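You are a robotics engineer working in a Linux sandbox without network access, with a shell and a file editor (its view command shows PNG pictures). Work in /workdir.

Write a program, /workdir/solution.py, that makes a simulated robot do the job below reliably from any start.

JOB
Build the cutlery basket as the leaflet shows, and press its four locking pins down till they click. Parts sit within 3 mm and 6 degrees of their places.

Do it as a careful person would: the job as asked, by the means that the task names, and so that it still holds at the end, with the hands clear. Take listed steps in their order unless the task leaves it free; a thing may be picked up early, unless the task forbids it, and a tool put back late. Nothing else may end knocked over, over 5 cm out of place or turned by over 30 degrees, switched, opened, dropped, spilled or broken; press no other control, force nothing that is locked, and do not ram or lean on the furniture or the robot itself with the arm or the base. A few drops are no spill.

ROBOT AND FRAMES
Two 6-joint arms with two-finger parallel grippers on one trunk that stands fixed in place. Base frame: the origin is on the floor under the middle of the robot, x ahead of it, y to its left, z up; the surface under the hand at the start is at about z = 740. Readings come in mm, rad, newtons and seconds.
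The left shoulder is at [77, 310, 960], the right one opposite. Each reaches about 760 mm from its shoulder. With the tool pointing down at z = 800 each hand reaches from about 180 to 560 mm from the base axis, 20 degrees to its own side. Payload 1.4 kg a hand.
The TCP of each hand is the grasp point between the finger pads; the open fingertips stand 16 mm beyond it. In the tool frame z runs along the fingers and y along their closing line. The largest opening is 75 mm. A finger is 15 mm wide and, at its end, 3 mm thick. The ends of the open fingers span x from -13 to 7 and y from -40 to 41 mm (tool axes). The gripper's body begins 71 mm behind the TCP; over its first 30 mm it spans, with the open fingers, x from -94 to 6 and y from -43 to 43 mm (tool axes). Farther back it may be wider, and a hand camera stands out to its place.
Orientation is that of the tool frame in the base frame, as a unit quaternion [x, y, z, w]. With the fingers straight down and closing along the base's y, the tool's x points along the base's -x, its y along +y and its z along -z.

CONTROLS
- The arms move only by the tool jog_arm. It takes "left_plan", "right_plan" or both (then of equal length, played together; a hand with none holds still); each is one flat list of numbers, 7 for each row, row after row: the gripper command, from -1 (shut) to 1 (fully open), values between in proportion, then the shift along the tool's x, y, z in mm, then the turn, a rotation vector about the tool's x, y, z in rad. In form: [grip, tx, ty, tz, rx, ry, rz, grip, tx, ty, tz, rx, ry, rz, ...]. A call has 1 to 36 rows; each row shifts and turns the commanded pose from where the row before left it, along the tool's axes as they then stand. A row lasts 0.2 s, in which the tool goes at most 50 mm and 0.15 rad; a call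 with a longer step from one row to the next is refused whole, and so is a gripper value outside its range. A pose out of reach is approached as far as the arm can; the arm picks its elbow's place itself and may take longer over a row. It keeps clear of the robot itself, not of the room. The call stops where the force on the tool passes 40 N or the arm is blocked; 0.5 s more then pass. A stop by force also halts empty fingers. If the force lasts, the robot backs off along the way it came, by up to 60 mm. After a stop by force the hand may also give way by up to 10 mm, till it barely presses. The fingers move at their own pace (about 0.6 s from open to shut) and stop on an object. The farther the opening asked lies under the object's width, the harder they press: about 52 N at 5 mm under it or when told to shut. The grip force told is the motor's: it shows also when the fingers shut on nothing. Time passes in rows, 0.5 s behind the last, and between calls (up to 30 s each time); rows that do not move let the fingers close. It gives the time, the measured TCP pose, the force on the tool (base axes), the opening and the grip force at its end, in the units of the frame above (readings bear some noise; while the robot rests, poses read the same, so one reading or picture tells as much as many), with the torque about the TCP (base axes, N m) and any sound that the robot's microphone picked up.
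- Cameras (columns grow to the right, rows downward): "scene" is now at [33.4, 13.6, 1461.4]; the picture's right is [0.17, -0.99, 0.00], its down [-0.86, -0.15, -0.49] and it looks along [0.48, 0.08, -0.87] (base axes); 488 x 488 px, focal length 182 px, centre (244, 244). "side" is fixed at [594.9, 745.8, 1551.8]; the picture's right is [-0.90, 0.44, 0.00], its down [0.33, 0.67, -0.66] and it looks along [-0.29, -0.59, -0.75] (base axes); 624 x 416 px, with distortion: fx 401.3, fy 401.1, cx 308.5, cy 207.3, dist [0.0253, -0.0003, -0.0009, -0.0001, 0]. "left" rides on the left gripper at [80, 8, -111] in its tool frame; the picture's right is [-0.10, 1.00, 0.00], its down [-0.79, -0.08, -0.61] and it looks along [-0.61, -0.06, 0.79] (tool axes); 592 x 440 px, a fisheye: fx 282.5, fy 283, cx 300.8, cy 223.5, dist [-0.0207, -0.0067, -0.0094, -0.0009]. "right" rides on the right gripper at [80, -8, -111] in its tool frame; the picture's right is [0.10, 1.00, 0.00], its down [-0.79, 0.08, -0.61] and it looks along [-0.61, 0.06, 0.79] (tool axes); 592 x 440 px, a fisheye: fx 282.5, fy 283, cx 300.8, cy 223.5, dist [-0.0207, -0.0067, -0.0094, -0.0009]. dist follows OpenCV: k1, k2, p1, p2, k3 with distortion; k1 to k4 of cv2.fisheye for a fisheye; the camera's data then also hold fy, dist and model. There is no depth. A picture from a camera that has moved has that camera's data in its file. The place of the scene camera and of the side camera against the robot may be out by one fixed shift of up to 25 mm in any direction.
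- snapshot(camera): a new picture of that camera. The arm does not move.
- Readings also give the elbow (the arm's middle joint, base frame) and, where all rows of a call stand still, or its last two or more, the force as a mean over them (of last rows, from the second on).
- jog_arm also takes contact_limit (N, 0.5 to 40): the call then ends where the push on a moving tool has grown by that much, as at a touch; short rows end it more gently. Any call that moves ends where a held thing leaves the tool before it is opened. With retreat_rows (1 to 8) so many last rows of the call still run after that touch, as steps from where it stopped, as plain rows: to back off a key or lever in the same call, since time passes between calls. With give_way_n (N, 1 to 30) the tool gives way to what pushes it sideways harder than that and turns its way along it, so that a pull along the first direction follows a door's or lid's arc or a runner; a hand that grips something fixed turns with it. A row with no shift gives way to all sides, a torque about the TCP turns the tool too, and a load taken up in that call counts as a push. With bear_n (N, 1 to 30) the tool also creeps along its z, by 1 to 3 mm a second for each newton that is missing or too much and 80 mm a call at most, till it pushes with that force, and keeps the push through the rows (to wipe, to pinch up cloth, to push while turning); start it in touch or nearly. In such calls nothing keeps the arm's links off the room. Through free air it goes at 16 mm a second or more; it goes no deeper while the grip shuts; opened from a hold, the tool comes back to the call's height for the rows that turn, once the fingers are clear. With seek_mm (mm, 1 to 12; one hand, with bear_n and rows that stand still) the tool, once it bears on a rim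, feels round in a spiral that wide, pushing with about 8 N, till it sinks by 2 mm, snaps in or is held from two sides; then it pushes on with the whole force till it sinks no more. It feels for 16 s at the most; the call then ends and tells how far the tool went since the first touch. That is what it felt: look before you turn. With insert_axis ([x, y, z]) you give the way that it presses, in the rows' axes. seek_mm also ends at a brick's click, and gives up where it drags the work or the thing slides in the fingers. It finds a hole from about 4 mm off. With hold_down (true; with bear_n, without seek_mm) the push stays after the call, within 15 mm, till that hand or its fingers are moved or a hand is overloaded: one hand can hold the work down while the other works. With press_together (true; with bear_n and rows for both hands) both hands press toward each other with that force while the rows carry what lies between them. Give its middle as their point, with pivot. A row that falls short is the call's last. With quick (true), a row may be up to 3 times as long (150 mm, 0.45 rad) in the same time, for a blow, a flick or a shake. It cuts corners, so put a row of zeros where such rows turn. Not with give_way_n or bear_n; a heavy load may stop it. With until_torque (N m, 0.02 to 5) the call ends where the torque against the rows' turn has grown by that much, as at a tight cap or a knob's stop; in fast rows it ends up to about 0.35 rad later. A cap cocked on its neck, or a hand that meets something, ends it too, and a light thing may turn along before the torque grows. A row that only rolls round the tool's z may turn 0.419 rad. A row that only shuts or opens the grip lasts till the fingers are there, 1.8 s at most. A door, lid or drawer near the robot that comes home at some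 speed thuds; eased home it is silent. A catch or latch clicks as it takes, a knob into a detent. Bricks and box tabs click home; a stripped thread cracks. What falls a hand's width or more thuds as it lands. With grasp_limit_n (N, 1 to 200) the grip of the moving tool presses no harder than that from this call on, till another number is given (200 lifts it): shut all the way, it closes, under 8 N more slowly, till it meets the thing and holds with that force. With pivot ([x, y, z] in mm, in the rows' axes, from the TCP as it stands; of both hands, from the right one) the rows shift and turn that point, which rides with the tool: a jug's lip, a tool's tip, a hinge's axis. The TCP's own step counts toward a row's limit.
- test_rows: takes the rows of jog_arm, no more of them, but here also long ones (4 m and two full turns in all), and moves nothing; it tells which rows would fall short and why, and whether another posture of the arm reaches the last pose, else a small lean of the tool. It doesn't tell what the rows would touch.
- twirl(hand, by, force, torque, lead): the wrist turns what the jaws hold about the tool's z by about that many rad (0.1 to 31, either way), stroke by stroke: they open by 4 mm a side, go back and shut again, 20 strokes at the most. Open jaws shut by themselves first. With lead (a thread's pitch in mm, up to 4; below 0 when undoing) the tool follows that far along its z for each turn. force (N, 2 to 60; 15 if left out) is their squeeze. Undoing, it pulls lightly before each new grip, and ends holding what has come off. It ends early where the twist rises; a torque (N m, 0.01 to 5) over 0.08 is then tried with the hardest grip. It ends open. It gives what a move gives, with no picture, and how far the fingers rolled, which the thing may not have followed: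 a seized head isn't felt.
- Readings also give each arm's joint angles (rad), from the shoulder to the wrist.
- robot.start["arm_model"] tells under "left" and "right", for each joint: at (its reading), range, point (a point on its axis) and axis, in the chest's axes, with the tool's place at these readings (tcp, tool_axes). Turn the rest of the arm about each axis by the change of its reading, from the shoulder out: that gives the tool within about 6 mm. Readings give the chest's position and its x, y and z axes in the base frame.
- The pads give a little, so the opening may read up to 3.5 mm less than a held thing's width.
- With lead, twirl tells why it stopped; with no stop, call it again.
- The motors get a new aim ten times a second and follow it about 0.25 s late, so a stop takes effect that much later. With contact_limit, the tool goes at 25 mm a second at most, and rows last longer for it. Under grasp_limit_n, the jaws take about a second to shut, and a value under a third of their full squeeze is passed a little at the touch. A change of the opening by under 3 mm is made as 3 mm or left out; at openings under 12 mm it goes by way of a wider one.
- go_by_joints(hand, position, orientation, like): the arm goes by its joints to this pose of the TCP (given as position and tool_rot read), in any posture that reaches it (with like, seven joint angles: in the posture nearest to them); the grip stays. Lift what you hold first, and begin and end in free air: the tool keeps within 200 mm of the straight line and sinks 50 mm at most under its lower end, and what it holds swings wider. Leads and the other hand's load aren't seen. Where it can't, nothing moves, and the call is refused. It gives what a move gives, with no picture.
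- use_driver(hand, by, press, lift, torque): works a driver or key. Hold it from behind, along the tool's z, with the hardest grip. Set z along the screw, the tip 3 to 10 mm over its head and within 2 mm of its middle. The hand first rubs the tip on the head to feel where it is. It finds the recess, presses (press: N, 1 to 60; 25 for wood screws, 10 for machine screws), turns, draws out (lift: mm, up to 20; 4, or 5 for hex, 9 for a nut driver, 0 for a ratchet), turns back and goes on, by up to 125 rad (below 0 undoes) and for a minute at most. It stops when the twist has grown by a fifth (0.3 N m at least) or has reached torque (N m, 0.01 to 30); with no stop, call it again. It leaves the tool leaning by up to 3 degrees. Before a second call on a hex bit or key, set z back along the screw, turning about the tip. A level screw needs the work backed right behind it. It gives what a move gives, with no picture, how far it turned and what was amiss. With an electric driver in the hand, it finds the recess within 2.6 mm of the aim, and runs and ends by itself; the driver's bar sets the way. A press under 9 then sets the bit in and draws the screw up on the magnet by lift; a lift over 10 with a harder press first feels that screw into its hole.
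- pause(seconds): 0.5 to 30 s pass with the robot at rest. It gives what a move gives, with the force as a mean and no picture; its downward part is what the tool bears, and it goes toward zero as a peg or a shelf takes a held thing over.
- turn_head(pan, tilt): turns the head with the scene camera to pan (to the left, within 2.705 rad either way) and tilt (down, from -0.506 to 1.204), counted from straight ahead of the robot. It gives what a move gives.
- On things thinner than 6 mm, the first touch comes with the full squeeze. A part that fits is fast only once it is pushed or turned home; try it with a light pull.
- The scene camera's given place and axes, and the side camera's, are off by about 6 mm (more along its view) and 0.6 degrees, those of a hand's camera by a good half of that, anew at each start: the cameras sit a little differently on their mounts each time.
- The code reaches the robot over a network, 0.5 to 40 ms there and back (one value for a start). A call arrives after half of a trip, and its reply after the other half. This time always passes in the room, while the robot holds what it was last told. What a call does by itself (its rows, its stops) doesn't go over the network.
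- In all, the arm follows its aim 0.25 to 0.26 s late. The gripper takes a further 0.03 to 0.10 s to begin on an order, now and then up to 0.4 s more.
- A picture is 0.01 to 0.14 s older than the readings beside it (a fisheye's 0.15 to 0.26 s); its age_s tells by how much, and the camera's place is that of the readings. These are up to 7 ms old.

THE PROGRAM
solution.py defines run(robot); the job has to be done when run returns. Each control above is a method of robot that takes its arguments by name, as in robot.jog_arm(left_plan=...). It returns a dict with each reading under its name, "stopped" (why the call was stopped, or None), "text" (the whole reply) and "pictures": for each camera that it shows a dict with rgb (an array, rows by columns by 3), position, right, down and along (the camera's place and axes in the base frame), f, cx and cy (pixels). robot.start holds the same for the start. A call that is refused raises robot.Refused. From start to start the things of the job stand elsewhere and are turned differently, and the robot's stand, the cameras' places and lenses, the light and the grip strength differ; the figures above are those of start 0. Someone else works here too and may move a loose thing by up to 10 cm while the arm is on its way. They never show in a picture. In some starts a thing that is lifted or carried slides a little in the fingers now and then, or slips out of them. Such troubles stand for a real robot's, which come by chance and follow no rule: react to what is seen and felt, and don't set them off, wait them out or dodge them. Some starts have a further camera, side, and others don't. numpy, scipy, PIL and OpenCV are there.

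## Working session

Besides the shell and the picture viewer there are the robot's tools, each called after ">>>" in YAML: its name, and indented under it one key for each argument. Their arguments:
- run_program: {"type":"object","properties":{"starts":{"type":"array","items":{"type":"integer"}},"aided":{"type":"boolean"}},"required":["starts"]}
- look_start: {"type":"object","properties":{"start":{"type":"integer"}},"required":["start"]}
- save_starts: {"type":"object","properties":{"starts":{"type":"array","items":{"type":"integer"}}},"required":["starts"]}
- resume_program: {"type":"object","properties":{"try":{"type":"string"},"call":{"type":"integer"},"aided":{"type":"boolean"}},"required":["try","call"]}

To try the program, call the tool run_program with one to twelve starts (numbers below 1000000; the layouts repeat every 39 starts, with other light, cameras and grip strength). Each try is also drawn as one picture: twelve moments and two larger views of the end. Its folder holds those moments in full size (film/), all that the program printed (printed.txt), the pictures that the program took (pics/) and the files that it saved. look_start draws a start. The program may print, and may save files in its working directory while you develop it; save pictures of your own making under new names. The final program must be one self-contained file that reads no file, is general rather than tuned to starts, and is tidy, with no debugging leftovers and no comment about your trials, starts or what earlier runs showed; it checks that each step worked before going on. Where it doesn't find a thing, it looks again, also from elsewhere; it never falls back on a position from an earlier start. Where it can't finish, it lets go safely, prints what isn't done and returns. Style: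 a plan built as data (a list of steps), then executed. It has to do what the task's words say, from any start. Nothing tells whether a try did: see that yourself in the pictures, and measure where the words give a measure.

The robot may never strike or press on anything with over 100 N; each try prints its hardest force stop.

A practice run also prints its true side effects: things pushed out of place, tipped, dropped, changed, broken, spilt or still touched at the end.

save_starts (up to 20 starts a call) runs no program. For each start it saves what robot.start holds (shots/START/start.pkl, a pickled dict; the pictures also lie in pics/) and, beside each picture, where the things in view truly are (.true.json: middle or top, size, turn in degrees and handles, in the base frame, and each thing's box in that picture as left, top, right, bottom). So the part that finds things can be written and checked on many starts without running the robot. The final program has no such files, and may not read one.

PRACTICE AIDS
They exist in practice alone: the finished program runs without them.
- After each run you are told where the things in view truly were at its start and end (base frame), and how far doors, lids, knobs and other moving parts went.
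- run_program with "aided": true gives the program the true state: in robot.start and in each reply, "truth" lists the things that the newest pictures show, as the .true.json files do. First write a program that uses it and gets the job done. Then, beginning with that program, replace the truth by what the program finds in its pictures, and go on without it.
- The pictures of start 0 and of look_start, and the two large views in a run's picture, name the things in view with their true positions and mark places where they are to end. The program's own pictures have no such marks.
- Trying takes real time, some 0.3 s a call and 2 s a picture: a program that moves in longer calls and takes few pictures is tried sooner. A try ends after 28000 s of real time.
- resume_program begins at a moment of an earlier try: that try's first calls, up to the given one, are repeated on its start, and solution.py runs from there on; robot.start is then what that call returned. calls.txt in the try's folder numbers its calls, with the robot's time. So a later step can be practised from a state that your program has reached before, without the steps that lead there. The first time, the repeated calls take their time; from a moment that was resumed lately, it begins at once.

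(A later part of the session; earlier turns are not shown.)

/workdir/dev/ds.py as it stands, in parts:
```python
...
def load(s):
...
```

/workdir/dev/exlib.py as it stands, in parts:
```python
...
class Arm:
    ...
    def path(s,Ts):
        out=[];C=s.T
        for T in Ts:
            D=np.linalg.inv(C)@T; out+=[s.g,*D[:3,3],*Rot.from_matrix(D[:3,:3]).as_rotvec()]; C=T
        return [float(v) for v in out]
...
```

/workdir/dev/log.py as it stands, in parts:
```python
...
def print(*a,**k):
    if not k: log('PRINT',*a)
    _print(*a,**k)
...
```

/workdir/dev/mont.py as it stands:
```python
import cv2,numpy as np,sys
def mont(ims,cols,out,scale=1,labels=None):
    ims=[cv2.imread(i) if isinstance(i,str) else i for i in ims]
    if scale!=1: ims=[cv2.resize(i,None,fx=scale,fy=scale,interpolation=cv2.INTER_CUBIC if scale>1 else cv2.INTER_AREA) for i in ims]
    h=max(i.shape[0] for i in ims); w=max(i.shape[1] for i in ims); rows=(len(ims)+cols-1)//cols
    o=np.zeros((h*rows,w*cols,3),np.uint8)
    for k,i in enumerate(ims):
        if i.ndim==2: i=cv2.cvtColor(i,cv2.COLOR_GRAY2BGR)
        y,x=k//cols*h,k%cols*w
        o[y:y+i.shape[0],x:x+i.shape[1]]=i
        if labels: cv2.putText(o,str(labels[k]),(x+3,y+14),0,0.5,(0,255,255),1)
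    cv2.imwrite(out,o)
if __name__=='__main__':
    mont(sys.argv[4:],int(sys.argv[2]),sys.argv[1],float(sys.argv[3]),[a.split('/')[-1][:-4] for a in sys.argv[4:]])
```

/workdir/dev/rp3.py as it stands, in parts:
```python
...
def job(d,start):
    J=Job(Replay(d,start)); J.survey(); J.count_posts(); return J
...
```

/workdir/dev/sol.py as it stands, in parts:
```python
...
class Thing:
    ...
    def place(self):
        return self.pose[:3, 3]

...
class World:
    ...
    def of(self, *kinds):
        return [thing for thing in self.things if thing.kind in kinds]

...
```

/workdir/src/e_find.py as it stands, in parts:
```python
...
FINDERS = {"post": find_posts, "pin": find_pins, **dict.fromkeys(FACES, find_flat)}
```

```bash
cd /workdir/runs && for d in 037_*; do echo $d $(ls -l --time-style=+%H:%M $d/v*.jpg | awk '{print $6}' | awk 'NR%30==1' | tr '\n' ' ') last $(stat -c %y $d/log.txt | cut -c12-19); done; for d in 033_*; do echo $d $(stat -c %y $d/solution.py | cut -c12-19) last $(stat -c %y $d/log.txt | cut -c12-19); done; uptime; grep -nE "TAKE|PRINT|FOUND|TRUEMOVE|FIT" 037_start229/log.txt | cut -c1-200 | head -50; grep -nE "post" 037_start209/log.txt | cut -c1-260 | head -20
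```

```text
037_start204 08:12 08:18 08:22 08:25 08:29 08:35 08:43 08:48 08:54 09:01 last 09:09:25
037_start206 08:12 08:17 08:20 08:24 08:27 08:34 08:40 08:47 08:55 last 08:58:57
037_start209 08:12 08:18 08:22 08:25 08:30 08:43 08:50 08:56 last 09:00:41
037_start211 08:12 08:17 08:20 08:23 08:27 08:32 08:39 08:45 08:52 09:02 last 09:02:40
037_start229 08:12 08:18 08:25 08:37 08:42 08:47 08:54 09:02 09:09 09:17 09:26 last 09:31:49
037_start243 08:12 08:17 08:21 08:24 08:28 08:33 08:41 08:45 08:50 08:58 last 09:08:28
033_start130 06:08:49 last 06:51:34
033_start133 06:09:28 last 06:51:21
033_start134 06:09:26 last 06:45:39
033_start135 06:08:50 last 06:53:49
033_start136 06:08:13 last 06:44:21
033_start137 06:08:46 last 06:45:49
033_start139 06:08:48 last 06:47:07
033_start141 06:08:12 last 06:48:19
033_start142 06:08:13 last 06:48:33
033_start144 06:09:23 last 06:47:01
033_start145 06:08:14 last 06:50:12
033_start169 06:09:26 last 06:48:10
 09:35:14 up 21:40,  0 users,  load average: 0.10, 0.07, 0.08
31:[126|42] TAKE post right cost 14.3 at [ 697.6 -304.9  761.6] tool z [0.66, -0.2, -0.72] phi 75 grip [10.8  0.  16. ] 32 q [ 0.1  1.2  1.   0.2  1.8 -0.1]
39:[174|52] FIT post seat [ 380.5 -323.2  765.4] rail tray
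52:[196|67] TAKE post right cost 6.4 at [ 383.2 -323.8  765.2] tool z [0.45, 0.01, -0.89] phi 40 grip [ 2.8  0.  24.1] 42 q [-0.1  0.3  2.5 -0.1  1.5 -0.1]
60:[214|76] FIT post seat [ 468.6 -355.4  784.2] rail tray
80:[247|98] TAKE basket right cost 1.9 at [491.4 -60.3 740. ] tool z [0.0, -0.0, -1.0] phi 0 grip [-37.  100.7  58. ] 36 q [ 0.7  0.7  1.6  0.8  1.6 -0.9]
86:[284|107]   TRUEMOVE cutlery basket [491. -58. 775.] [398. -53. 788.]
89:[291|111]   TRUEMOVE cutlery basket [398. -53. 788.] [410. -44. 775.]
91:[291|111] TAKE post right cost 40.7 at [ 363.7 -265.   753.6] tool z [0.21, -0.25, -0.94] phi 80 grip [11.3  0.  21. ] 32 q [0.3 0.4 2.3 0.3 1.9 0.2]
102:[336|122] PRINT Setback: the right arm was stopped in row 4 (right hand): the held thing left the tool; the commanded pose is now the measured one
109:[350|131] FOUND post [ 364.2 -267.8  754.9]
110:[350|131] TAKE post right cost 45.7 at [ 364.2 -267.8  754.9] tool z [-0.4, -0.26, -0.88] phi -65 grip [-12.1   0.   12.4] 32 q [0.2 1.  1.3 1.2 1.7 0.2]
117:[385|138] PRINT Setback: the fingers don't get round the post
120:[390|143] TAKE post right cost 48.9 at [ 364.4 -267.3  754.5] tool z [-0.41, -0.26, -0.87] phi -65 grip [-12.1   0.   18.4] 28 q [0.2 1.1 1.2 1.3 1.7 0.2]
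131:[427|154] PRINT Setback: the fingers don't get round the post
134:[432|159] TAKE post right cost 52.2 at [ 364.4 -267.   755.6] tool z [0.73, 0.03, -0.69] phi 40 grip [-1.   0.   3.5] 28 q [ 0.1  0.4  2.8 -0.9  1.6  0.1]
141:[469|166] PRINT Setback: the fingers don't get round the post
144:[475|171] TAKE post right cost 50.6 at [ 363.3 -267.2  755.4] tool z [-0.41, -0.26, -0.87] phi -65 grip [-12.1   0.   18.4] 28 q [0.2 1.1 1.2 1.3 1.7 0.2]
155:[516|182] PRINT Setback: the fingers don't get round the post
158:[521|187] TAKE post right cost 52.9 at [ 364.2 -267.   755.1] tool z [0.72, 0.35, -0.6] phi 40 grip [ 5.4  0.  21.1] 32 q [-0.2  0.5  2.9 -1.   1.   0.2]
165:[557|194] PRINT Setback: the fingers don't get round the post
168:[562|199] TAKE post right cost 49.3 at [ 363.8 -266.8  755.3] tool z [0.77, -0.12, -0.62] phi 40 grip [2.8 0.  8.1] 28 q [ 0.3  0.5  2.9 -1.   1.9 -0. ]
182:[608|213] PRINT Setback: the fingers don't get round the post
185:[613|218] TAKE post right cost 57.2 at [ 363.2 -263.   755.4] tool z [-0.42, -0.24, -0.87] phi -65 grip [-12.1   0.   12.4] 32 q [0.2 1.1 1.3 1.3 1.7 0.3]
194:[654|227] PRINT Setback: the fingers don't get round the post
197:[659|232] TAKE post right cost 58.2 at [ 364.9 -262.7  754.2] tool z [0.73, 0.33, -0.6] phi 40 grip [ 5.4  0.  21.1] 42 q [-0.2  0.5  2.9 -1.1  1.1  0.3]
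205:[692|240] PRINT Setback: the fingers don't get round the post
208:[698|245] TAKE post right cost 55.6 at [ 364.8 -262.2  755.3] tool z [0.77, -0.15, -0.62] phi 40 grip [2.8 0.  8.1] 28 q [ 0.3  0.5  2.8 -1.   2.   0. ]
217:[735|254] PRINT Setback: the fingers don't get round the post
220:[740|259] TAKE post right cost 61.2 at [ 364.6 -263.   755.1] tool z [-0.43, -0.01, -0.91] phi -65 grip [-12.1   0.   18.4] 28 q [0.1 1.1 1.3 1.3 1.5 0.1]
226:[776|265] PRINT Setback: the fingers don't get round the post
229:[782|270] TAKE post right cost 55.4 at [ 365.1 -262.9  755.3] tool z [-0.43, -0.23, -0.87] phi -60 grip [-11.9   0.   13.4] 32 q [0.2 1.1 1.2 1.3 1.7 0.3]
236:[819|279] FIT post seat [ 567.8 -353.4  784.3] rail tray
252:[845|297] TAKE long divider left cost 1.9 at [478.1 209.5 744.4] tool z [0.25, -0.02, -0.97] phi -15 grip [-28.5   0.   59. ] 24.0 q [0.2 0.6 1.8 0.5 1.6 0.1]
260:[868|307] FIT long divider seat [443.8 -44.9 744.4] basket
288:[906|338] TAKE long divider left cost 1.6 at [475.4 164.7 745. ] tool z [0.26, -0.02, -0.97] phi -15 grip [-4.5  0.  59. ] 24.0 q [0.3 0.7 1.6 0.5 1.6 0.2]
294:[926|346] FIT long divider seat [377.5 -45.4 744.4] basket
322:[965|377] TAKE short divider left cost 3.2 at [483.9 254.2 745.1] tool z [0.5, -0.05, -0.87] phi -30 grip [-5.6  0.  57.7] 24.0 q [ 0.1  0.5  2.   0.1  1.6 -0. ]
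328:[985|385] FIT short divider seat [ 411.4 -112.6  744.5] basket
356:[1026|416] TAKE short divider left cost 2.8 at [488.  299.2 745.3] tool z [0.5, -0.05, -0.86] phi -30 grip [-5.6  0.  57.7] 24.0 q [-0.   0.5  2.   0.1  1.5 -0.1]
362:[1046|424] FIT short divider seat [410.6 -45.5 744.7] basket
387:[1083|452] TAKE short divider left cost 2.7 at [492.4 344.  745.6] tool z [0.26, -0.03, -0.96] phi -15 grip [-16.5   0.   59. ] 24.0 q [-0.1  0.6  1.7  0.5  1.5 -0.2]
393:[1103|460] FIT short divider seat [410.3  21.8 744.9] basket
409:[1130|479] TAKE post right cost 2.7 at [ 517.6 -355.9  785.4] tool z [0.49, -0.12, -0.86] phi -30 grip [-3.6  0.  10.2] 42 q [-0.1  0.6  1.8  0.2  1.6  0.1]
417:[1156|489] FIT post seat [ 502.6 -170.6  833.7] basket
431:[1178|505] TAKE post right cost 3.6 at [ 416.9 -358.6  785.3] tool z [0.65, 0.01, -0.76] phi -40 grip [-3.6  0.   9.6] 42 q [-0.2  0.3  2.5 -0.3  1.4 -0.2]
437:[1194|512] FIT post seat [500.   81.2 834.2] basket
457:[1227|534] TAKE post right cost 2.2 at [ 465.7 -358.5  785.4] tool z [0.01, -0.0, -1.0] phi 0 grip [-3.  0. 12.] 42 q [-0.1  0.8  1.4  0.9  1.6 -0.6]
465:[1247|543] FIT post seat [ 320.4 -172.3  833.6] basket
479:[1268|559] TAKE post right cost 2.9 at [ 566.9 -355.2  785.9] tool z [0.13, 0.23, -0.96] phi -15 grip [-3.4  0.  11.2] 42 q [-0.1  1.1  0.9  1.   1.3 -1.2]
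485:[1284|566] FIT post seat [317.9  79.4 834.1] basket
39:[154|51] TAKE post right cost 10.9 at [ 364.4 -240.9  750. ] tool z [-0.45, -0.21, -0.87] phi -60 grip [-11.9   0.   19.4] 32 q [ 0.3  1.1  1.2  1.3  1.7 -0.1]
47:[172|60] FIT post seat [ 350.8 -370.   784. ] rail tray
226:[530|270] TAKE post right cost 3.1 at [ 400.1 -366.6  785. ] tool z [0.5, -0.08, -0.86] phi -30 grip [-3.6  0.  10.2] 42 q [-0.2  0.3  2.4 -0.1  1.6 -0. ]
234:[557|280] FIT post seat [492.6  68.4 835. ] basket
248:[581|296] TAKE post right cost 2.6 at [ 349.8 -371.5  785.4] tool z [0.17, 0.2, -0.97] phi -15 grip [-3.4  0.  11.2] 42 q [-0.3  0.3  2.3  0.4  1.4 -1.1]
254:[598|303] FIT post seat [ 491.8 -113.5  834.7] basket
268:[619|319] TAKE post right cost 2.3 at [ 300.2 -377.2  785.1] tool z [0.0, -0.01, -1.0] phi 0 grip [-3.  0. 12.] 42 q [-0.2  0.3  2.3  0.5  1.6 -0.8]
269:[625|322]   RECON post [-2.7 -1.9  1.2]
275:[635|327] FIT post seat [241.2  70.6 834. ] basket
293:[663|347] PRINT Setback: no hand can take a post to its seat
296:[699|352] PRINT Setback: no hand can take a post to its seat
299:[732|356] PRINT Setback: no hand can take a post to its seat
302:[765|360] PRINT Setback: no hand can take a post to its seat
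305:[799|364] SEEK post [ 167.  -380.2  751. ]
308:[808|368]   sweep post 0 False [ 167.  -380.2  751. ] 0.46
319:[844|382] FOUND post [ 215.8 -630.2  758. ]
320:[844|382] TAKE post right cost 5.4 at [ 215.8 -630.2  758. ] tool z [0.71, -0.04, -0.71] phi 40 grip [ 2.8  0.  18.1] 42 q [-1.4  0.6  2.1  0.2  0.8 -1.3]
328:[874|390] PRINT Setback: the fingers have missed the post, or caught more than that
331:[880|395] TAKE post right cost 6.9 at [ 215.6 -633.3  756.1] tool z [0.52, -0.03, -0.86] phi -50 grip [-8.1  0.  12.8] 42 q [-1.6  0.6  2.1  0.3  1.1  1.7]
333:[889|398] PRINT Setback: the post isn't where it was
```

```bash
cd /workdir && diff -r old/src_b12 src; cat src/h_grips.py
```

```text
diff -r old/src_b12/f_arm.py src/f_arm.py
165,166c165,166
<     def pinches(self):
<         return self.gap == 0 and max(self.errand.width - 4.5, 1.5) < self.opening < self.errand.width + 3
---
>     def pinches(self, slack=3.0):
>         return self.gap == 0 and max(self.errand.width - 4.5, 1.5) < self.opening < self.errand.width + slack
diff -r old/src_b12/h_grips.py src/h_grips.py
130c130,131
<     costs holds one value for each grip and turn.  Bystanders must not come between the fingers."""
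---
>     costs holds one value for each grip and turn.  Bystanders must not come between the fingers
>     while these shut from a grip's gap to its width."""
132c133
<     def __init__(self, arm, pose, turns, grips, gaps, height, solids, shunned=(), bystanders=None):
---
>     def __init__(self, arm, pose, turns, grips, gaps, height, solids, shunned=(), bystanders=None, widths=None):
134c135
<         self.bystanders = bystanders and bystanders.near(pose[:3, 3], 200)
---
>         self.bystanders, self.widths = bystanders and bystanders.near(pose[:3, 3], 200), widths
154c155,157
<                 gap = np.minimum(gap, clearance(self.arm, self.joints[grip][index][:, 0], 0, self.bystanders))
---
>                 openings = (0, *np.arange(self.widths[grip], self.gaps[grip], 4))
>                 swept = np.vstack([gripper_balls(self.arm.side, opening)[:-32] for opening in openings])
>                 gap = np.minimum(gap, (self.bystanders.distance(apply(self.poses[grip][index], swept[:, :3])) - swept[:, 3]).min(-1))
190c193
<                         world.solids(ignored), thing.misses, world.solids([*ignored, thing]))
---
>                         world.solids(ignored), thing.misses, world.solids([*ignored, thing]), way.widths)
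diff -r old/src_b12/i_work.py src/i_work.py
4a5
> EASINGS = np.array(sorted(np.arange(-6, 6.1, 0.5), key=abs)) * DEG
117,119c118,120
<         """The last picture must have shown the thing, or what rests on it."""
<         if evidence([rider.fit for rider in self.world.family(thing) if not rider.lost]) < -2:
<             thing.lost = not thing.hand
---
>         """The last picture must have shown the thing or what rests on it, unless fingers feel it."""
>         if not thing.hand and evidence([rider.fit for rider in self.world.family(thing) if not rider.lost]) < -2:
>             thing.lost = True
138c139
<             """However a round thing is seen to lean between the fingers, the tool leans as planned."""
---
>             """However a round thing is seen to lean between the fingers, the tool leans as planned, or as near to that as it reaches."""
141c142,144
<             return raised(tool @ PADS @ turned(lean * Y) @ inverse(PADS), height)
---
>             tools = tool @ PADS @ turned(np.outer(lean + EASINGS, Y)) @ inverse(PADS)
>             margins = arm.joints_for(raised(tools[:, None], np.array([0, 22])))[1].min(1)
>             return raised(tools[np.argmax(margins > 0.03)], height)
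159,160c162,163
<         if not arm.pinches():
<             raise Trouble(f"the fingers have missed the {thing.kind}")
---
>         if not arm.pinches(3 if way.flat else 1.5):
>             raise Trouble(f"the fingers have missed the {thing.kind}, or caught more than that")
diff -r old/src_b12/j_job.py src/j_job.py
7,8c7,8
< COST_LIMITS = (14, 20, np.inf)
< MOST_TRIES = 10
---
> COST_LIMITS = (14, 20, 32, np.inf)
> MOST_TRIES = 12
221c221
<         """Fits parts of a kind till the basket holds so many."""
---
>         """Fits parts of a kind till the basket holds so many.  A fallen flat one comes first, unless it proves hard to take."""
230c230,231
<             spare = [thing for thing in spare if kind in FACES and "tray" not in thing.root.kind] or spare
---
>             if kind in FACES and self.setbacks < 5:
>                 spare = [thing for thing in spare if "tray" not in thing.root.kind] or spare
232c233
<                 spare[self.setbacks % len(spare)].lost = True
---
>                 spare[self.setbacks % len(spare)].lost = self.setbacks > 2
# ---------------------------------------------------------------- grips and seats

PAD_X, HOVER = -3.0, 35.0
STANCE_SHARES = np.array([(3, 0, 0), (1.5, 1.5, 0), (0, 3, 0), (0, 2, 1), (0, 1, 2), (0, 0, 3)]) / 3


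def pinch(point, tilt, reach, yaw=0.0):
    """The tool's pose with the pads round a point, which lies so far beyond the TCP."""
    return at(*point, yaw) @ turned(tilt * Y) @ DOWN @ at(-PAD_X, 0, -reach)


def spins(count):
    return np.array([at(yaw=yaw) for yaw in np.arange(count) * 2 * np.pi / count])


class Handling:
    """How a kind of thing is held and fitted.

    grips: tool poses in its frame, each with a cost, the width that the pads hold, and the opening
    for coming and going.  turns: the turns that leave it looking the same.  lift: how far it comes
    straight up.  points: what has to meet its seat.  spots: where to press to bring each of those
    down."""

    def __init__(self, grips, turns, lift, points, spots):
        self.grips, self.costs, self.widths, self.gaps = (np.array(column) for column in zip(*grips))
        self.turns, self.upright_turns, self.flat = turns, turns[turns[:, 2, 2] > 0], len(turns) == 2
        self.points, self.spots = np.array(points, float), np.array(spots, float)
        self.lift = lift


def divider_handling(half, notches, height):
    """A divider is held by its top edge.  One that lies flat is pinched from notch to end, or from notch to notch."""
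    plate, body, grips = Shape(DARK), gripper_balls("right", 24)[-38:], []
    plate.solid((-half, -9, 0), (half, 9, DIVIDER_HIGH))
    for x, tilt, bite in combos(np.arange(-96, 97, 12), np.arange(-45, 46, 15), (12, 22)):
        grip = pinch((x, 0, DIVIDER_HIGH - bite), tilt * DEG, 6)
        if abs(x) < half - 28 and (Solids([(plate, np.eye(4))]).distance(apply(grip, body[:, :3])) - body[:, 3]).min() > 6:
            grips.append((grip, (x / 60) ** 2 + (tilt / 28) ** 2 + (22 - bite) / 5, DIVIDER_THICK, 24))
    for a, b in np.reshape([-half, *np.add.outer(notches, (-NOTCH / 2, NOTCH / 2)).ravel(), half], (-1, 2)):
        at_end = half in (-a, b)
        for yaw, tilt, reach in combos((-90, 90), np.arange(-45, 46, 15), (9, 13, 16)):
            if reach < 16 or abs(tilt) > 20:
                grip = at((a + b) / 2, 0, height) @ turned(90 * DEG * X) @ pinch(0 * Z, tilt * DEG, reach, yaw * DEG)
                grips.append((grip, 6 - 3 * at_end + (tilt / 22) ** 2 + (reach - 9) / 3, b - a, b - a + 2.6 + 0.8 * at_end))
    return Handling(grips, spins(2), 45, [(-half, 0, 0), (half, 0, 0)], [(30 - half, 0, DIVIDER_HIGH), (half - 30, 0, DIVIDER_HIGH)])


def frame_handling(wall, height, reach, longs, shorts, gap, lift):
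    """Basket and rail are held by a long or a short wall, as near to its middle as can be."""
    x, y = BASKET_HALF - wall / 2
    places = [((u, sign * y, height), 0, u) for u in longs for sign in (-1, 1)]
    places += [((sign * x, u, height), np.pi / 2, np.hypot(u, 45)) for u in shorts for sign in (-1, 1)]
    grips = [(pinch(place, tilt * DEG, reach, yaw) @ at(z=-abs(tilt) / 9), (off / 50) ** 2 + (tilt / 28) ** 2, wall, gap)
             for place, yaw, off in places for tilt in range(-45, 46, 15)]
    return Handling(grips, spins(2), lift, np.insert(CORNERS, 2, 0, axis=1), np.insert(np.sign(CORNERS) * (100, y), 2, RAIL_HIGH, axis=1))


def post_handling():
    grips = [(pinch((0, 0, z), tilt * DEG, reach), (tilt / 35) ** 2 + (reach / 9) ** 2 + abs(z - 10) / 20 + 12 / (gap - 24), 2 * POST_RADIUS, gap)
             for tilt in np.unique(np.outer((-1, 1), (0, 15, 30, 40, 50, 60, 65, 70, 75, 80, 85, 90)))
             for z in (0, 10, 16) for reach in (2, 8, 12) for gap in (28, 32, 42)]
    return Handling(grips, np.vstack([spins(24), spins(24) @ turned(np.pi * X)]), 40, [-POST_LONG / 2 * Z], [POST_LONG / 2 * Z])


def pin_handling():
    """A pin is held by its head or, where that can't be reached, by its shaft."""
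    grips = [(pinch((0, 0, PIN_LONG - 8), tilt * DEG, reach), (tilt / 35) ** 2 + (reach / 6) ** 2 + 12 / (gap - 24) - 1.7, 2 * HEAD_RADIUS, gap)
             for tilt in range(-90, 91, 10) for reach in (6, 11) for gap in (30, 40)]
    head, fingers = Solids([(rod_shape(HEAD_RADIUS, PIN_LONG - HEAD_HIGH, PIN_LONG), np.eye(4))]), gripper_balls("right", 2 * PIN_RADIUS)
    for z, tilt, reach in combos((12, 35, 60), np.arange(-165, 166, 15), (7, 13)):
        grip = pinch((0, 0, z), tilt * DEG, reach)
        if (head.distance(apply(grip, fingers[:, :3])) - fingers[:, 3]).min() > 4:
            grips.append((grip, 5 + (reach / 8) ** 2 + abs(z - 60) / 25 + abs(abs(tilt) - 90) / 60, 2 * PIN_RADIUS, 22))
    return Handling(grips, spins(24), 55, [0 * Z], [PIN_LONG * Z])


HANDLING = {
    "long divider": divider_handling(LONG_HALF, SHORT_SLOTS, DIVIDER_HIGH - 20),
    "short divider": divider_handling(SHORT_HALF, LONG_SLOTS, 20),
    "post": post_handling(),
    "rail": frame_handling(RAIL_BAR, 7, 11, range(-80, 81, 20), range(-40, 41, 20), 32, 120),
    "pin": pin_handling(),
    "basket": frame_handling(RIBBED_WALL, BASKET_HIGH - 16, 4, (-34, 34), (0,), 36, 40),
}


@dataclass
class Seat:
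    """Where the fingers leave a thing: its pose on another thing or, with none, in the base frame.

    It slides in by depth and is caught after catch of that; then it still stands proud by so much.
    The toll is what it costs to take the thing on from there.  A seat with a taker lies in
    the air: that arm takes the thing over."""
    base: Thing
    offset: np.ndarray
    depth: float = 0.0
    catch: float = 0.0
    proud: float = 0.0
    toll: float = 0.0
    taker: Arm = None
    onward: list = None

    @property
    def pose(self):
        return self.base.pose @ self.offset if self.base else self.offset

    def misfit(self, thing):
        """How far each of a thing's points lies from its final place."""
        way, local = HANDLING[thing.kind], inverse(self.pose) @ thing.pose
        poses = way.turns @ local if way.flat else local @ way.turns
        offsets = apply(poses, way.points) - way.points + self.proud * Z
        return offsets[norm(offsets).max(-1).argmin()]

    def holds(self, thing):
        """Whether the thing is in the seat, if not all the way."""
        misfit = self.misfit(thing)
        return not thing.hand and norm(misfit[:, :2]).max() < 5 and -8 < misfit[:, 2].min() < self.proud + max(self.depth - 4, 8)


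def seat_of(thing):
    """The place where a thing now rests, as a seat to put it back in."""
    if thing.base is None:
        return Seat(None, thing.pose)
    return Seat(thing.base, inverse(thing.base.pose) @ thing.pose, min(HANDLING[thing.kind].lift, 55) - 20, 7)


class Stances:
    """The ways for an arm to have a thing at a pose, and to come down on it from a height.

    costs holds one value for each grip and turn.  Bystanders must not come between the fingers
    while these shut from a grip's gap to its width."""

    def __init__(self, arm, pose, turns, grips, gaps, height, solids, shunned=(), bystanders=None, widths=None):
        self.arm, self.gaps, self.solids, self.known = arm, np.array(gaps), solids.near(pose[:3, 3], 480), {}
        self.bystanders, self.widths = bystanders and bystanders.near(pose[:3, 3], 200), widths
        self.poses = pose @ turns @ grips[:, None]
        extremes = gripper_balls(arm.side, 0)[-38:]
        hopeful = (apply(self.poses, extremes[:, :3])[..., 2] - extremes[:, 3]).min(-1) > TABLE
        hopeful[hopeful] = solve_joints(arm.side, self.poses[hopeful])[1] > -0.05
        hopeful &= abs(self.poses[..., 2, 1]) < 0.6
        self.joints, self.costs = np.zeros(hopeful.shape + (3, 6)), np.full(hopeful.shape, np.inf)
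        if hopeful.any():
            joints, margins = arm.joints_for(raised(self.poses[hopeful][:, None], np.array([0, 22, height])))
            self.joints[hopeful] = joints
            self.costs[hopeful] = np.where(margins.min(-1) > LEAST_MARGIN - 0.012 * arm.world.daring, awkwardness(joints, margins).mean(-1), np.inf)
        self.costs += 8 * self.poses[..., 2, 1] ** 2
        for tool in shunned:
            self.costs += 4 * np.exp(-5 * ((self.poses - tool)[..., :3, :3] ** 2).sum((-1, -2)))

    def best(self, grip):
        """The best turn for a grip, and its cost; a light brush against something is dear but allowed."""
        def tightness(index):
            gap = clearance(self.arm, STANCE_SHARES @ self.joints[grip][index], self.gaps[grip], self.solids).min(-1)
            if self.bystanders:
                openings = (0, *np.arange(self.widths[grip], self.gaps[grip], 4))
                swept = np.vstack([gripper_balls(self.arm.side, opening)[:-32] for opening in openings])
                gap = np.minimum(gap, (self.bystanders.distance(apply(self.poses[grip][index], swept[:, :3])) - swept[:, 3]).min(-1))
            return np.where(gap > -3.6 - 3 * self.arm.world.daring, 3 / np.clip(gap, 0.8, 12) + 5 * np.maximum(0.8 - gap, 0), np.inf)
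        if grip not in self.known:
            index, cost = cheapest(self.costs[grip], tightness, batch=8)
            self.known[grip] = (index[0] if index else None), cost
        return self.known[grip]


@dataclass
class Errand:
    """An arm takes a thing, turned so, with a grip, to a seat."""
    cost: float
    arm: Arm
    thing: Thing
    turn: np.ndarray
    grip: np.ndarray
    width: float
    gap: float
    seat: Seat


def lift_for(world, thing):
    """How far a thing has to come straight up; a divider may stand deep in the basket."""
    lift = HANDLING[thing.kind].lift
    if "divider" in thing.kind:
        lifted = apply(thing.pose, thing.shape.balls()[:, :3]) + lift * Z
        lift += 40 * (Solids([(basket.shape, basket.pose) for basket in world.of("basket")]).distance(lifted).min() < 8)
    return lift


def best_errand(world, arms, things, seats, limit=np.inf):
    """The easiest way for one of the arms to get one of some things of a kind to one of the seats, or None."""
    way, best = HANDLING[things[0].kind], None
    for arm, thing in itertools.product(arms, things):
        ignored = [hand for hand in world.hands if hand is not thing.hand] + [thing] * ("divider" in thing.kind)
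        picks = Stances(arm, thing.pose, way.turns, way.grips, way.gaps, max(lift_for(world, thing), HOVER + 15),
                        world.solids(ignored), thing.misses, world.solids([*ignored, thing]), way.widths)
        for seat in [seat for seat in seats if seat.taker is not arm and picks.costs.min() < limit]:
            places = Stances(arm, seat.pose, way.upright_turns, way.grips, way.gaps, seat.depth + HOVER,
                             world.solids([*world.hands, thing]))
            costs = way.costs + seat.toll
            bounds = costs + picks.costs.min(1) + places.costs.min(1)
            for grip in np.argsort(bounds):
                if bounds[grip] >= limit:
                    break
                turn, cost = picks.best(grip)
                if costs[grip] + cost + places.costs[grip].min() < limit:
                    cost += costs[grip] + places.best(grip)[1]
                    if cost < limit:
                        best = Errand(cost, arm, thing, way.turns[turn], way.grips[grip], way.widths[grip], way.gaps[grip], seat)
                        limit = cost
    return best


def reach_costs(arm, way, poses, height):
    """For each of some poses of a thing and each grip, the cost of the easiest turn; obstacles are left out."""
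    tools = poses[:, None, None] @ way.turns[::1 if way.flat else 2] @ way.grips[:, None]
    return np.max([awkwardness(*solve_joints(arm.side, moved(tools, z * Z))) for z in (0, height)], 0).min(-1)
```

```bash
cd /workdir && cat dev/rp3.py; grep -n "def find_rods" -A62 src/e_find.py | head -110; grep -n "FINDERS" src/e_find.py; sed -n 1,28p runs/037_start209/log.txt | cut -c1-200; sed -n 286,320p runs/037_start209/log.txt | cut -c1-200; cd dev; cat > /tmp/t209.py <<'E'
import sys; sys.path.insert(0,'/workdir/dev')
import rp3, sol, numpy as np
f=sol.FINDERS['post']
def g(*a):
    r=f(*a); print('found',[(round(s,2),p[:3,3].round().tolist()) for s,p in r[:6]], flush=True); return r
sol.FINDERS['post']=g
j=rp3.job('/workdir/runs/037_start209',209)
print([(t.place.round().tolist(),t.lost) for t in j.world.of('post')])
E
timeout 150 python3 /tmp/t209.py 2>&1 | tail -12 | cut -c1-400
```

```text
"""Replays a tidy run's pictures through the job with an ideal arm."""
from ds import *
from fake import Fake
from rp2 import pictures,picture
class Replay(Fake):
    def __init__(s,d,start):
        super().__init__(start); s.files=pictures(d)[1:]; s.n=0
    def snapshot(s,camera):
        while camera not in s.files[s.n]: s.n+=1; print('skip')
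        p=picture(s.files[s.n]); s.n+=1
        return {'pictures':{camera:p}}
def job(d,start):
    J=Job(Replay(d,start)); J.survey(); J.count_posts(); return J
def look(J,f,opening=None):
    arm=J.left if 'left' in f else J.right; p=picture(f); R=J.robot
    if opening is not None: arm.opening=opening
    class One:
        def snapshot(s,camera): return {'pictures':{camera:p}}
    J.robot=One(); v=J.look(arm); J.robot=R; return v
384:FINDERS = {"post": find_posts, "pin": find_pins, **dict.fromkeys(FACES, find_flat)}
[9|5]   v1 r  
[12|7]   v2 r  
[15|9]   v3 r  
[18|11]   v4 r  
[30|15]   v5 l  
[33|17]   v6 l  
[36|19]   v7 l  
[36|19]   discover basket True [385.1 -60.1 740. ]
[36|19]   discover rail True [ 378.  -394.3  744. ]
[36|19]   discover long divider True [367.1 205.9 744.1]
[36|19]   discover leaflet True [ 587.6 -169.5  750.9]
[54|22]   v8 r  
[58|24]   v9 r  
[58|24]   rack 0.72 [-0.8  0.6  2.1]
[58|24]   rack 0.21 [-0.3  6.1  0.9]
[58|24]   rack 0.74 [-0.4  0.6  1.7]
[58|24]   rack 0.28 [ 0.6 -4.2 -0.3]
[62|26]   v10 r  
[65|28]   v11 r  
[68|30]   v12 r  
[71|32]   v13 r  
[74|34]   v14 r pi:32/0.96(2.5) 
[74|34]   loose [(0.83, [364.0, -241.0, 749.0]), (0.74, [168.0, -377.0, 748.0]), (0.69, [571.0, -276.0, 766.0]), (0.59, [198.0, -375.0, 771.0]), (0.58, [175.0, -339.0, 755.0])]
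[98|36]   v15 r  
[102|38]   v16 r  
[102|38]   loose [(0.74, [168.0, -377.0, 748.0]), (0.65, [572.0, -275.0, 763.0]), (0.59, [176.0, -340.0, 756.0]), (0.53, [197.0, -373.0, 773.0]), (0.43, [191.0, -312.0, 755.0])]
[102|38] POSTS [([301.0, -375.0, 784.0], 0), ([401.0, -363.0, 784.0], 0), ([364.0, -241.0, 749.0], 89), ([168.0, -377.0, 748.0], 82)]
[102|38] TAKE basket right cost 1.6 at [385.1 -64.8 740. ] tool z [-0.0, -0.0, -1.0] phi 0 grip [ -37.  -100.7   58. ] 36 q [0.4 0.5 1.9 0.6 1.6 0.3]
[655|339]   push 3 [241.7  70.9 798.9] F [-0.5  0.3  6.2]
[655|340]   v136/137 r ba:171/0.77 po*:32/0.85 rel [ 0.4 -0.3  0.6] sd [0.3 0.3 0.6] in [-2.3  0.  10.3] t-e [ 0.2  0.1 -0.3] tilt 1
[656|341]   push 3 [242.   70.9 799. ] F [0.6 0.8 6.3]
[659|343]   push 6 [243.3  70.  797.9] F [0.3 0.5 9.8]
[660|344]   push 0 [243.2  70.3 798.8] F [-0.2 -0.5  4.3]
[662|345]   grip 42 42.1
[663|347]   v137/138 r ba:253/0.78(3.0) le:21/0.98(2.3) po:72/0.86 rel [ 0.2 -0.2  1. ] sd [0.3 0.3 0.7]  t-e [ 0.3  0.3 -1.7] tilt 0
[663|347] PRINT Setback: no hand can take a post to its seat
[694|348]   grip 42 42.1
[698|351]   grip 32 32.0
[699|352] PRINT Setback: no hand can take a post to its seat
[730|353]   grip 42 42.1
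[731|355]   grip 32 32.0
[732|356] PRINT Setback: no hand can take a post to its seat
[763|357]   grip 42 42.1
[765|359]   grip 32 32.0
[765|360] PRINT Setback: no hand can take a post to its seat
[796|361]   grip 42 42.1
[798|363]   grip 32 32.0
[799|364] SEEK post [ 167.  -380.2  751. ]
[804|366]   v138/139 r po:0/0.00! rel [ 0.2 -0.2  1. ] sd [0.3 0.3 0.7]  t-e [ 0.3  0.2 -1.7] tilt 0
[808|368]   v139/140 r po:0/0.00! rel [ 0.2 -0.2  1. ] sd [0.3 0.3 0.7]  t-e [ 0.3  0.2 -1.7] tilt 0
[808|368]   sweep post 0 False [ 167.  -380.2  751. ] 0.46
[813|370]   v140/141 r po:0/0.00! rel [ 0.2 -0.2  1. ] sd [0.3 0.3 0.7]  t-e [ 0.3  0.2 -1.7] tilt 0
[818|372]   v141/142 r pi:38/0.95(2.4) po:0/0.00! rel [ 0.2 -0.2  1. ] sd [0.3 0.3 0.7]  t-e [ 0.2  0.2 -1.7] tilt 0
[820|374]   v142/143 r po:0/0.00! rel [ 0.2 -0.2  1. ] sd [0.3 0.3 0.7]  t-e [ 0.2  0.2 -1.7] tilt 0
[824|376]   v143/144 r po:0/0.00! po:39/0.83(2.8) rel [ 0.2 -0.2  1. ] sd [0.3 0.3 0.7]  t-e [ 0.2  0.2 -1.7] tilt 0
[828|378]   v144/145 r pi:38/0.89(2.0) po:0/0.00! rel [ 0.2 -0.2  1. ] sd [0.3 0.3 0.7]  t-e [ 0.2  0.2 -1.7] tilt 0
[828|378]   loose [(0.65, [219.0, -607.0, 774.0]), (0.55, [395.0, -268.0, 763.0]), (0.55, [254.0, -642.0, 748.0]), (0.51, [283.0, -626.0, 764.0]), (0.47, [304.0, -277.0, 758.0])]
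[840|380]   v145/146 r pi:38/0.90(3.0) po:0/0.00! rel [ 0.2 -0.2  1. ] sd [0.3 0.3 0.7]  t-e [ 0.1  0.1 -1.7] tilt 0
[844|382]   v146/147 r pi:40/0.96(1.8) le:31/0.98(2.8) po:0/0.00! po:56/0.70(1.7) rel [ 0.2 -0.2  1. ] sd [0.3 0.3 0.7]  t-e [ 0.1  0.2 -1.8] tilt 0
[844|382]   loose [(0.72, [215.0, -629.0, 758.0]), (0.56, [394.0, -269.0, 762.0]), (0.53, [263.0, -281.0, 759.0]), (0.52, [410.0, -632.0, 754.0]), (0.45, [412.0, -620.0, 777.0])]
[844|382] POSTS [([241.0, 71.0, 835.0], 0), ([493.0, 69.0, 834.0], 1), ([491.0, -114.0, 835.0], 1), ([215.0, -629.0, 758.0], 86)]
[844|382] FOUND post [ 215.8 -630.2  758. ]
[844|382] TAKE post right cost 5.4 at [ 215.8 -630.2  758. ] tool z [0.71, -0.04, -0.71] phi 40 grip [ 2.8  0.  18.1] 42 q [-1.4  0.6  2.1  0.2  0.8 -1.3]
    return self.look(arm)
           ~~~~~~~~~^^^^^
  File "/workdir/dev/sol.py", line 1949, in look
    world, view = self.world, self.picture(arm)
                              ~~~~~~~~~~~~^^^^^
  File "/workdir/dev/sol.py", line 1942, in picture
    return self.world.view_of(arm, self.robot.snapshot(camera=arm.side)["pictures"][arm.side])
                                   ~~~~~~~~~~~~~~~~~~~^^^^^^^^^^^^^^^^^
  File "/workdir/dev/rp3.py", line 9, in snapshot
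    while camera not in s.files[s.n]: s.n+=1; print('skip')
                        ~~~~~~~^^^^^
IndexError: list index out of range
```

```bash
cd /workdir && sed -n 235,384p src/e_find.py; cd runs/037_start209; python3 ../../dev/mont.py /tmp/m.png 3 0.75 v010.jpg v011.jpg v013.jpg v015.jpg v016.jpg v147.jpg
```

```text
def post_guesses(views, low, high, known, most=12):
    """Poses at which several pictures agree on a post."""
    others = Solids(known)
    clues = [Clues(view, known, others) for view in views]
    centres, axes, sights = [], [], []
    for each in clues:
        spots, ways = each.guesses(low, high, others)
        sight = (each.eye - spots) / (each.eye - spots)[:, 2:]
        centres.append(spots + sight * (TABLE + rest_height(ways) - spots[:, 2])[:, None])
        axes.append(ways)
        sights.append(sight)
    centres, axes, sights = map(np.vstack, (centres, axes, sights))
    seen = np.array([each.view.sample(each.seen, each.view.pixels(centres)) * ~others.hide(each.eye, centres) for each in clues])
    dice, rows = np.random.default_rng(0), np.arange(len(centres))
    for spread in np.geomspace(1, 0.15, 8):
        shake = spread * dice.normal(size=(8, 70)) * (np.arange(70) > 0)
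        tried_axes = unit(axes[:, None] + 0.12 * shake[:3].T)
        tried = centres[:, None] + 1.2 * shake[3:6].T + 4 * shake[6][:, None] * axes[:, None] + 9 * shake[7][:, None] * sights[:, None]
        scores = sum(each.support(tried, tried_axes) * sees[:, None] for each, sees in zip(clues, seen)) / (seen.sum(0)[:, None] + 0.7)
        above = tried[..., 2] - TABLE - rest_height(tried_axes)
        scores *= (above > -4) & (above < 25)
        centres, axes = tried[rows, scores.argmax(1)], tried_axes[rows, scores.argmax(1)]
    scores = scores.max(1) * (others.distance(centres) > 7)
    return [(scores[i], along(axes[i], centres[i])) for i in peaks(scores, centres, axes, most)]


def rest_height(axes):
    """How high a post's middle is over what its lowest point rests on."""
    sin, cos = norm(axes[..., :2]), abs(axes[..., 2])
    return np.maximum(POST_LONG / 2 * cos + (SPIGOT_RADIUS - 1.5) * sin, SHOULDER_AT * cos + POST_RADIUS * sin)


def find_posts(kind, views, low, high, known):
    """The loose posts in a part of the table, each with a score, the likeliest first."""
    found, kept = [], []
    for hint, guess in post_guesses(views, low, high, known):
        score, pose = try_shape(views, SHAPES[kind], guess, POST_DOUBT, Solids(known))
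        found.append((hint + score, pose))
    for score, pose in sorted(found, key=lambda pair: -pair[0]):
        if Solids([(SHAPES[kind], other) for _, other in kept]).distance(apply(pose, np.outer((-22, 0, 22), Z))).min() > 5:
            kept.append((score, pose))
    return kept


def find_pins(kind, views, low, high, known):
    """The likeliest loose pin, with a score: its red head is found first, then the way of its shaft."""
    others, shape, head = Solids(known), SHAPES[kind], PIN_LONG - HEAD_HIGH / 2
    spots = combos(np.arange(low[0], high[0], 4), np.arange(low[1], high[1], 4), np.arange(TABLE + 12, TABLE + 150, 5))
    votes = np.array([view.sample(cv2.blur(coloured(view, RED), (7, 7)), view.pixels(spots)) for view in views])
    spots, votes = spots[votes.max(0) > 0.3], votes[:, votes.max(0) > 0.3]
    scores = (votes * [~others.hide(view.pose[:3, 3], spots, 2) for view in views]).sum(0) * (others.distance(spots) > 6)

    def backing(pose, sigmas):
        return evidence([view.fit(shape, pose, np.diag(sigmas ** 2), others) for view in views])

    guesses, trials = [], []
    for _ in range(2):
        if scores.max(initial=0) > 0.8:
            near = norm(spots - spots[scores.argmax()]) < 25
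            spot, scores = spots[near & (scores > 0.85 * scores.max())].mean(0), scores * ~near
            poses = along(directions(np.arange(5, 120, 13) * DEG, 28), spot) @ at(z=-head)
            shafts = apply(poses, np.outer(np.linspace(2, 70, 8), Z))
            guesses += list(poses[(np.minimum(others.distance(shafts), shafts[..., 2] - TABLE) > -6).all(1)])
    for pose in sorted(guesses, key=lambda pose: -backing(pose, doubts(4, 2, 0.06, 0.001)))[:10]:
        for shrink in (1, 0.6):
            score, pose = try_shape(views, shape, pose, shrink * doubts(5, 3, 0.08, 0.001), others)
        if not is_twin(shape, pose, known):
            trials.append((0.25 + score, pose))
    return sorted(trials, key=lambda trial: -backing(trial[1], doubts(0.5, 0.5, 0.005, 0.001)))[:1]


def strength_of(view, colour):
    """How much of a colour a picture has, whatever the light."""
    if colour == WHITE:
        return 0.5 * np.log(view.rgb.min(-1) / 20 + 1)
    return np.maximum(tint(view.rgb, colour), 0) / (view.rgb.max(-1) + 25)


def straight_edges(view, image, mask):
    """The sight lines to both ends of each straight edge in an image."""
    span = np.arange(-400, 401) / view.focal[0]
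    flat = view.sample(image, view.project(np.dstack([*np.meshgrid(span, span), np.ones((len(span),) * 2)])))
    lines = cv2.createLineSegmentDetector().detect(np.clip(190 * flat, 0, 255).astype(np.uint8))[0]
    ends = unit(np.insert(span[0] + np.reshape([] if lines is None else lines, (-1, 2, 2)) / view.focal[0], 2, 1, axis=2))
    free = view.sample(mask, view.project(np.linspace(ends[:, 0], ends[:, 1], 7))).mean(0) > 0.7
    return ends[free & (angle_between(ends[:, 0], ends[:, 1]) > 0.07)] @ view.pose[:3, :3].T


def lines_in_space(eyes, sights, low, high, others, most=16):
    """The lines that account for most of the straight edges of several pictures: a point and a direction each."""
    normals, lengths = unit(np.cross(sights[:, 0], sights[:, 1])), angle_between(sights[:, 0], sights[:, 1])
    i, j = np.nonzero((norm(eyes[:, None] - eyes) > 30) & (abs(normals @ normals.T) < 0.985) & (lengths[:, None] > lengths))
    ends = eyes[j, None] + sights[j] * (dot(eyes[i] - eyes[j], normals[i])[:, None] / dot(sights[j], normals[i, None]))[..., None]
    points, ways = ends.mean(1), unit(ends[:, 1] - ends[:, 0])
    keep = ((points > (*low, TABLE - 4)) & (points < (*high, TABLE + 190))).all(1) & (abs(ways[:, 2]) < 0.7)
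    keep &= angle_between(points - eyes[i], sights[i].mean(1)) < 0.7 * lengths[i]
    keep[keep] = others.distance(ends[keep]).mean(1) > 1
    points, ways = points[keep], ways[keep]
    offsets = points[:, None] - eyes
    astray = abs(dot(unit(np.cross(offsets, ways[:, None]))[:, :, None], sights)).max(-1)
    votes, lines = lengths * np.exp(-(astray / 0.008) ** 2) * (angle_between(offsets, sights.mean(1)) < 0.6), []
    while len(lines) < most and votes.any():
        best = votes.sum(1).argmax()
        lines.append((points[best], ways[best]))
        votes *= np.where(votes[best] > 0.2 * lengths, 0.4, 1)
        votes[(norm(np.cross(points - points[best], ways[best])) < 4) & (abs(ways @ ways[best]) > 0.995)] = 0
    return lines


# A flat thing's face: its frame, its half size, and how far to both sides of its border the colours are compared.
FACES = {"long divider": (at(z=DIVIDER_HIGH / 2) @ turned(90 * DEG * X), np.array([LONG_HALF, DIVIDER_HIGH / 2]), 5),
         "short divider": (at(z=DIVIDER_HIGH / 2) @ turned(90 * DEG * X), np.array([SHORT_HALF, DIVIDER_HIGH / 2]), 5),
         "rail": (at(z=RAIL_HIGH / 2), BASKET_HALF, 10)}


def find_flat(kind, views, low, high, known):
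    """The likeliest pose of a fallen divider or rail, with a score: its face is swung round straight edges in the pictures."""
    shape, others, (face, half, width) = SHAPES[kind], Solids(known), FACES[kind]
    images, masks = [strength_of(view, shape.colour) for view in views], [unexplained(view, known, others) for view in views]
    sights = list(map(straight_edges, views, images, masks))
    eyes = np.repeat([view.pose[:3, 3] for view in views], list(map(len, sights)), axis=0)
    border, guesses = Shape(shape.colour), []
    border.oblong(0 * Z, half, step=16)
    probes = border.edges[:, :3] + np.multiply.outer((-width, 0, width), border.edges[:, 9:12])
    swings = turned(np.outer(np.arange(0, 360, 5) * DEG, X)) @ at(y=half[1])
    for point, way in lines_in_space(eyes, np.vstack(sights), low, high, others):
        poses = moved(along(way, point) @ turned(-90 * DEG * Y) @ swings, np.outer(np.arange(-half[0], half[0], 7), way)[:, None])
        poses = poses.reshape(-1, 4, 4)
        rim = apply(poses, probes[1, ::3])
        poses = poses[(rim[..., 2].min(1) > TABLE - 8) & ((others.distance(rim) < 0).mean(1) < 0.3)]
        scores = np.zeros(len(poses))
        for view, image, mask in zip(views, images, masks):
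            inside, edge, outside = (view.pixels(apply(poses, ring)) for ring in probes)
            contrast = np.clip((view.sample(image, inside) - view.sample(image, outside)) / 0.15, -0.3, 1)
            scores += (contrast * view.sample(mask, edge) * view.sample(view.free, outside)).mean(1)
        guesses += [(scores[k], poses[k]) for k in np.argsort(-scores)[:1]]
    trials = []
    for (_, guess), flip in itertools.product(sorted(guesses, key=lambda guess: -guess[0])[:7], (0, np.pi)):
        pose = guess @ turned(flip * X) @ inverse(face)
        if pose[2, 2] > -0.8:
            for shrink in (1, 0.5):
                score, pose = try_shape(views, shape, pose, shrink * doubts(4, 4, 0.06, 0.04), others)
            centres = apply(pose, shape.balls()[:, :3])
            if -4 < np.minimum(others.distance(centres), centres[:, 2] - TABLE).min() < 26 and not is_twin(shape, pose, known):
                trials.append((0.1 + score, pose))
    return sorted(trials, key=lambda trial: -trial[0])[:1]


FINDERS = {"post": find_posts, "pin": find_pins, **dict.fromkeys(FACES, find_flat)}
```

View /tmp/m.png

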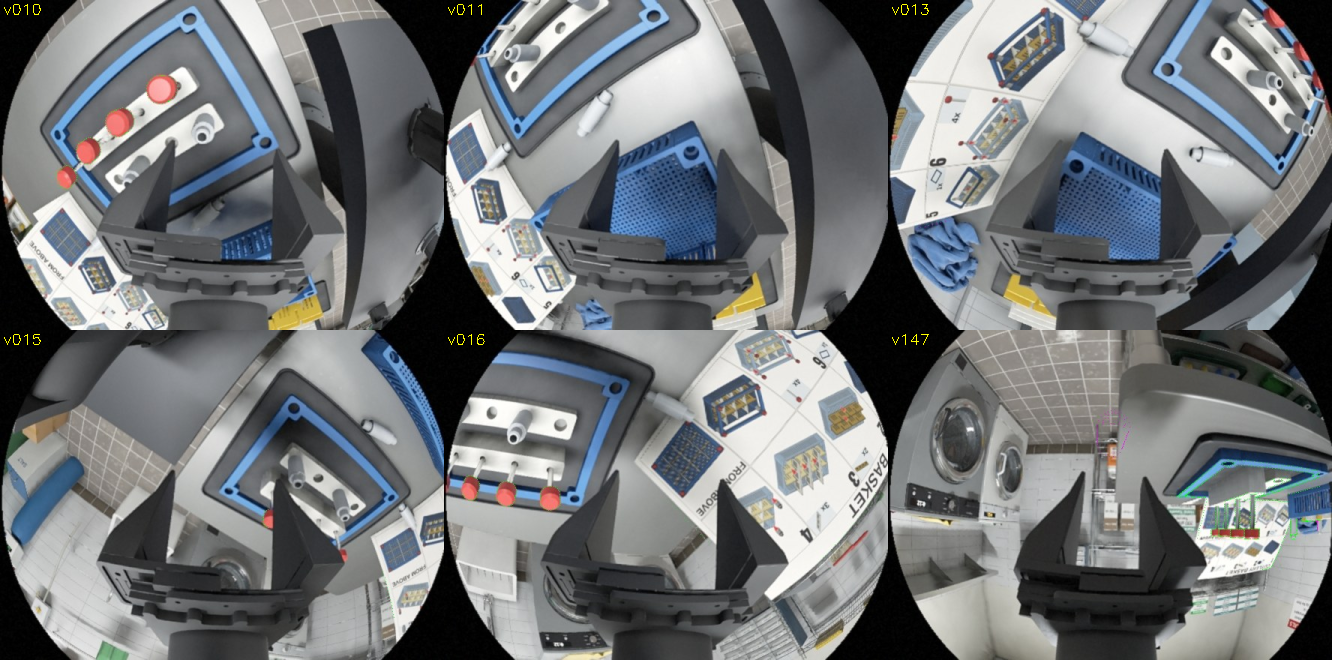

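```bash
cd /workdir && python3 - <<'E'
import re,glob,json,numpy as np
rows=[]
for s in range(39):
    fs=glob.glob(f'shots/{s}/**/*.true.json',recursive=True)
    th={}
    for f in fs:
        d=json.load(open(f)); d=d if isinstance(d,list) else d.get('things',d)
        for t in d:
            th[(t.get('name'),tuple(np.round(t.get('middle',t.get('top')))))]=t
    rail=[t for k,t in th.items() if k[0]=='top rail']
    if not rail: print(s,'no rail'); continue
    r=np.array(rail[0]['middle'])
    print(s,r[:2].round(),[tuple(int(v) for v in (np.array(t['middle'])-r)[:2]) for k,t in th.items() if k[0]=='corner post' and abs(t['middle'][2]-784)>2])
E
grep -h "loose" runs/03[0-3]_*/log.txt | wc -l
```

```text
56AttributeError: 'NoneType' object has no attribute 'rint'

The above exception was the direct cause of the following exception:

Traceback (most recent call last):
  File "<stdin>", line 9, in <module>
TypeError: loop of ufunc does not support argument 0 of type NoneType which has no callable rint method
```

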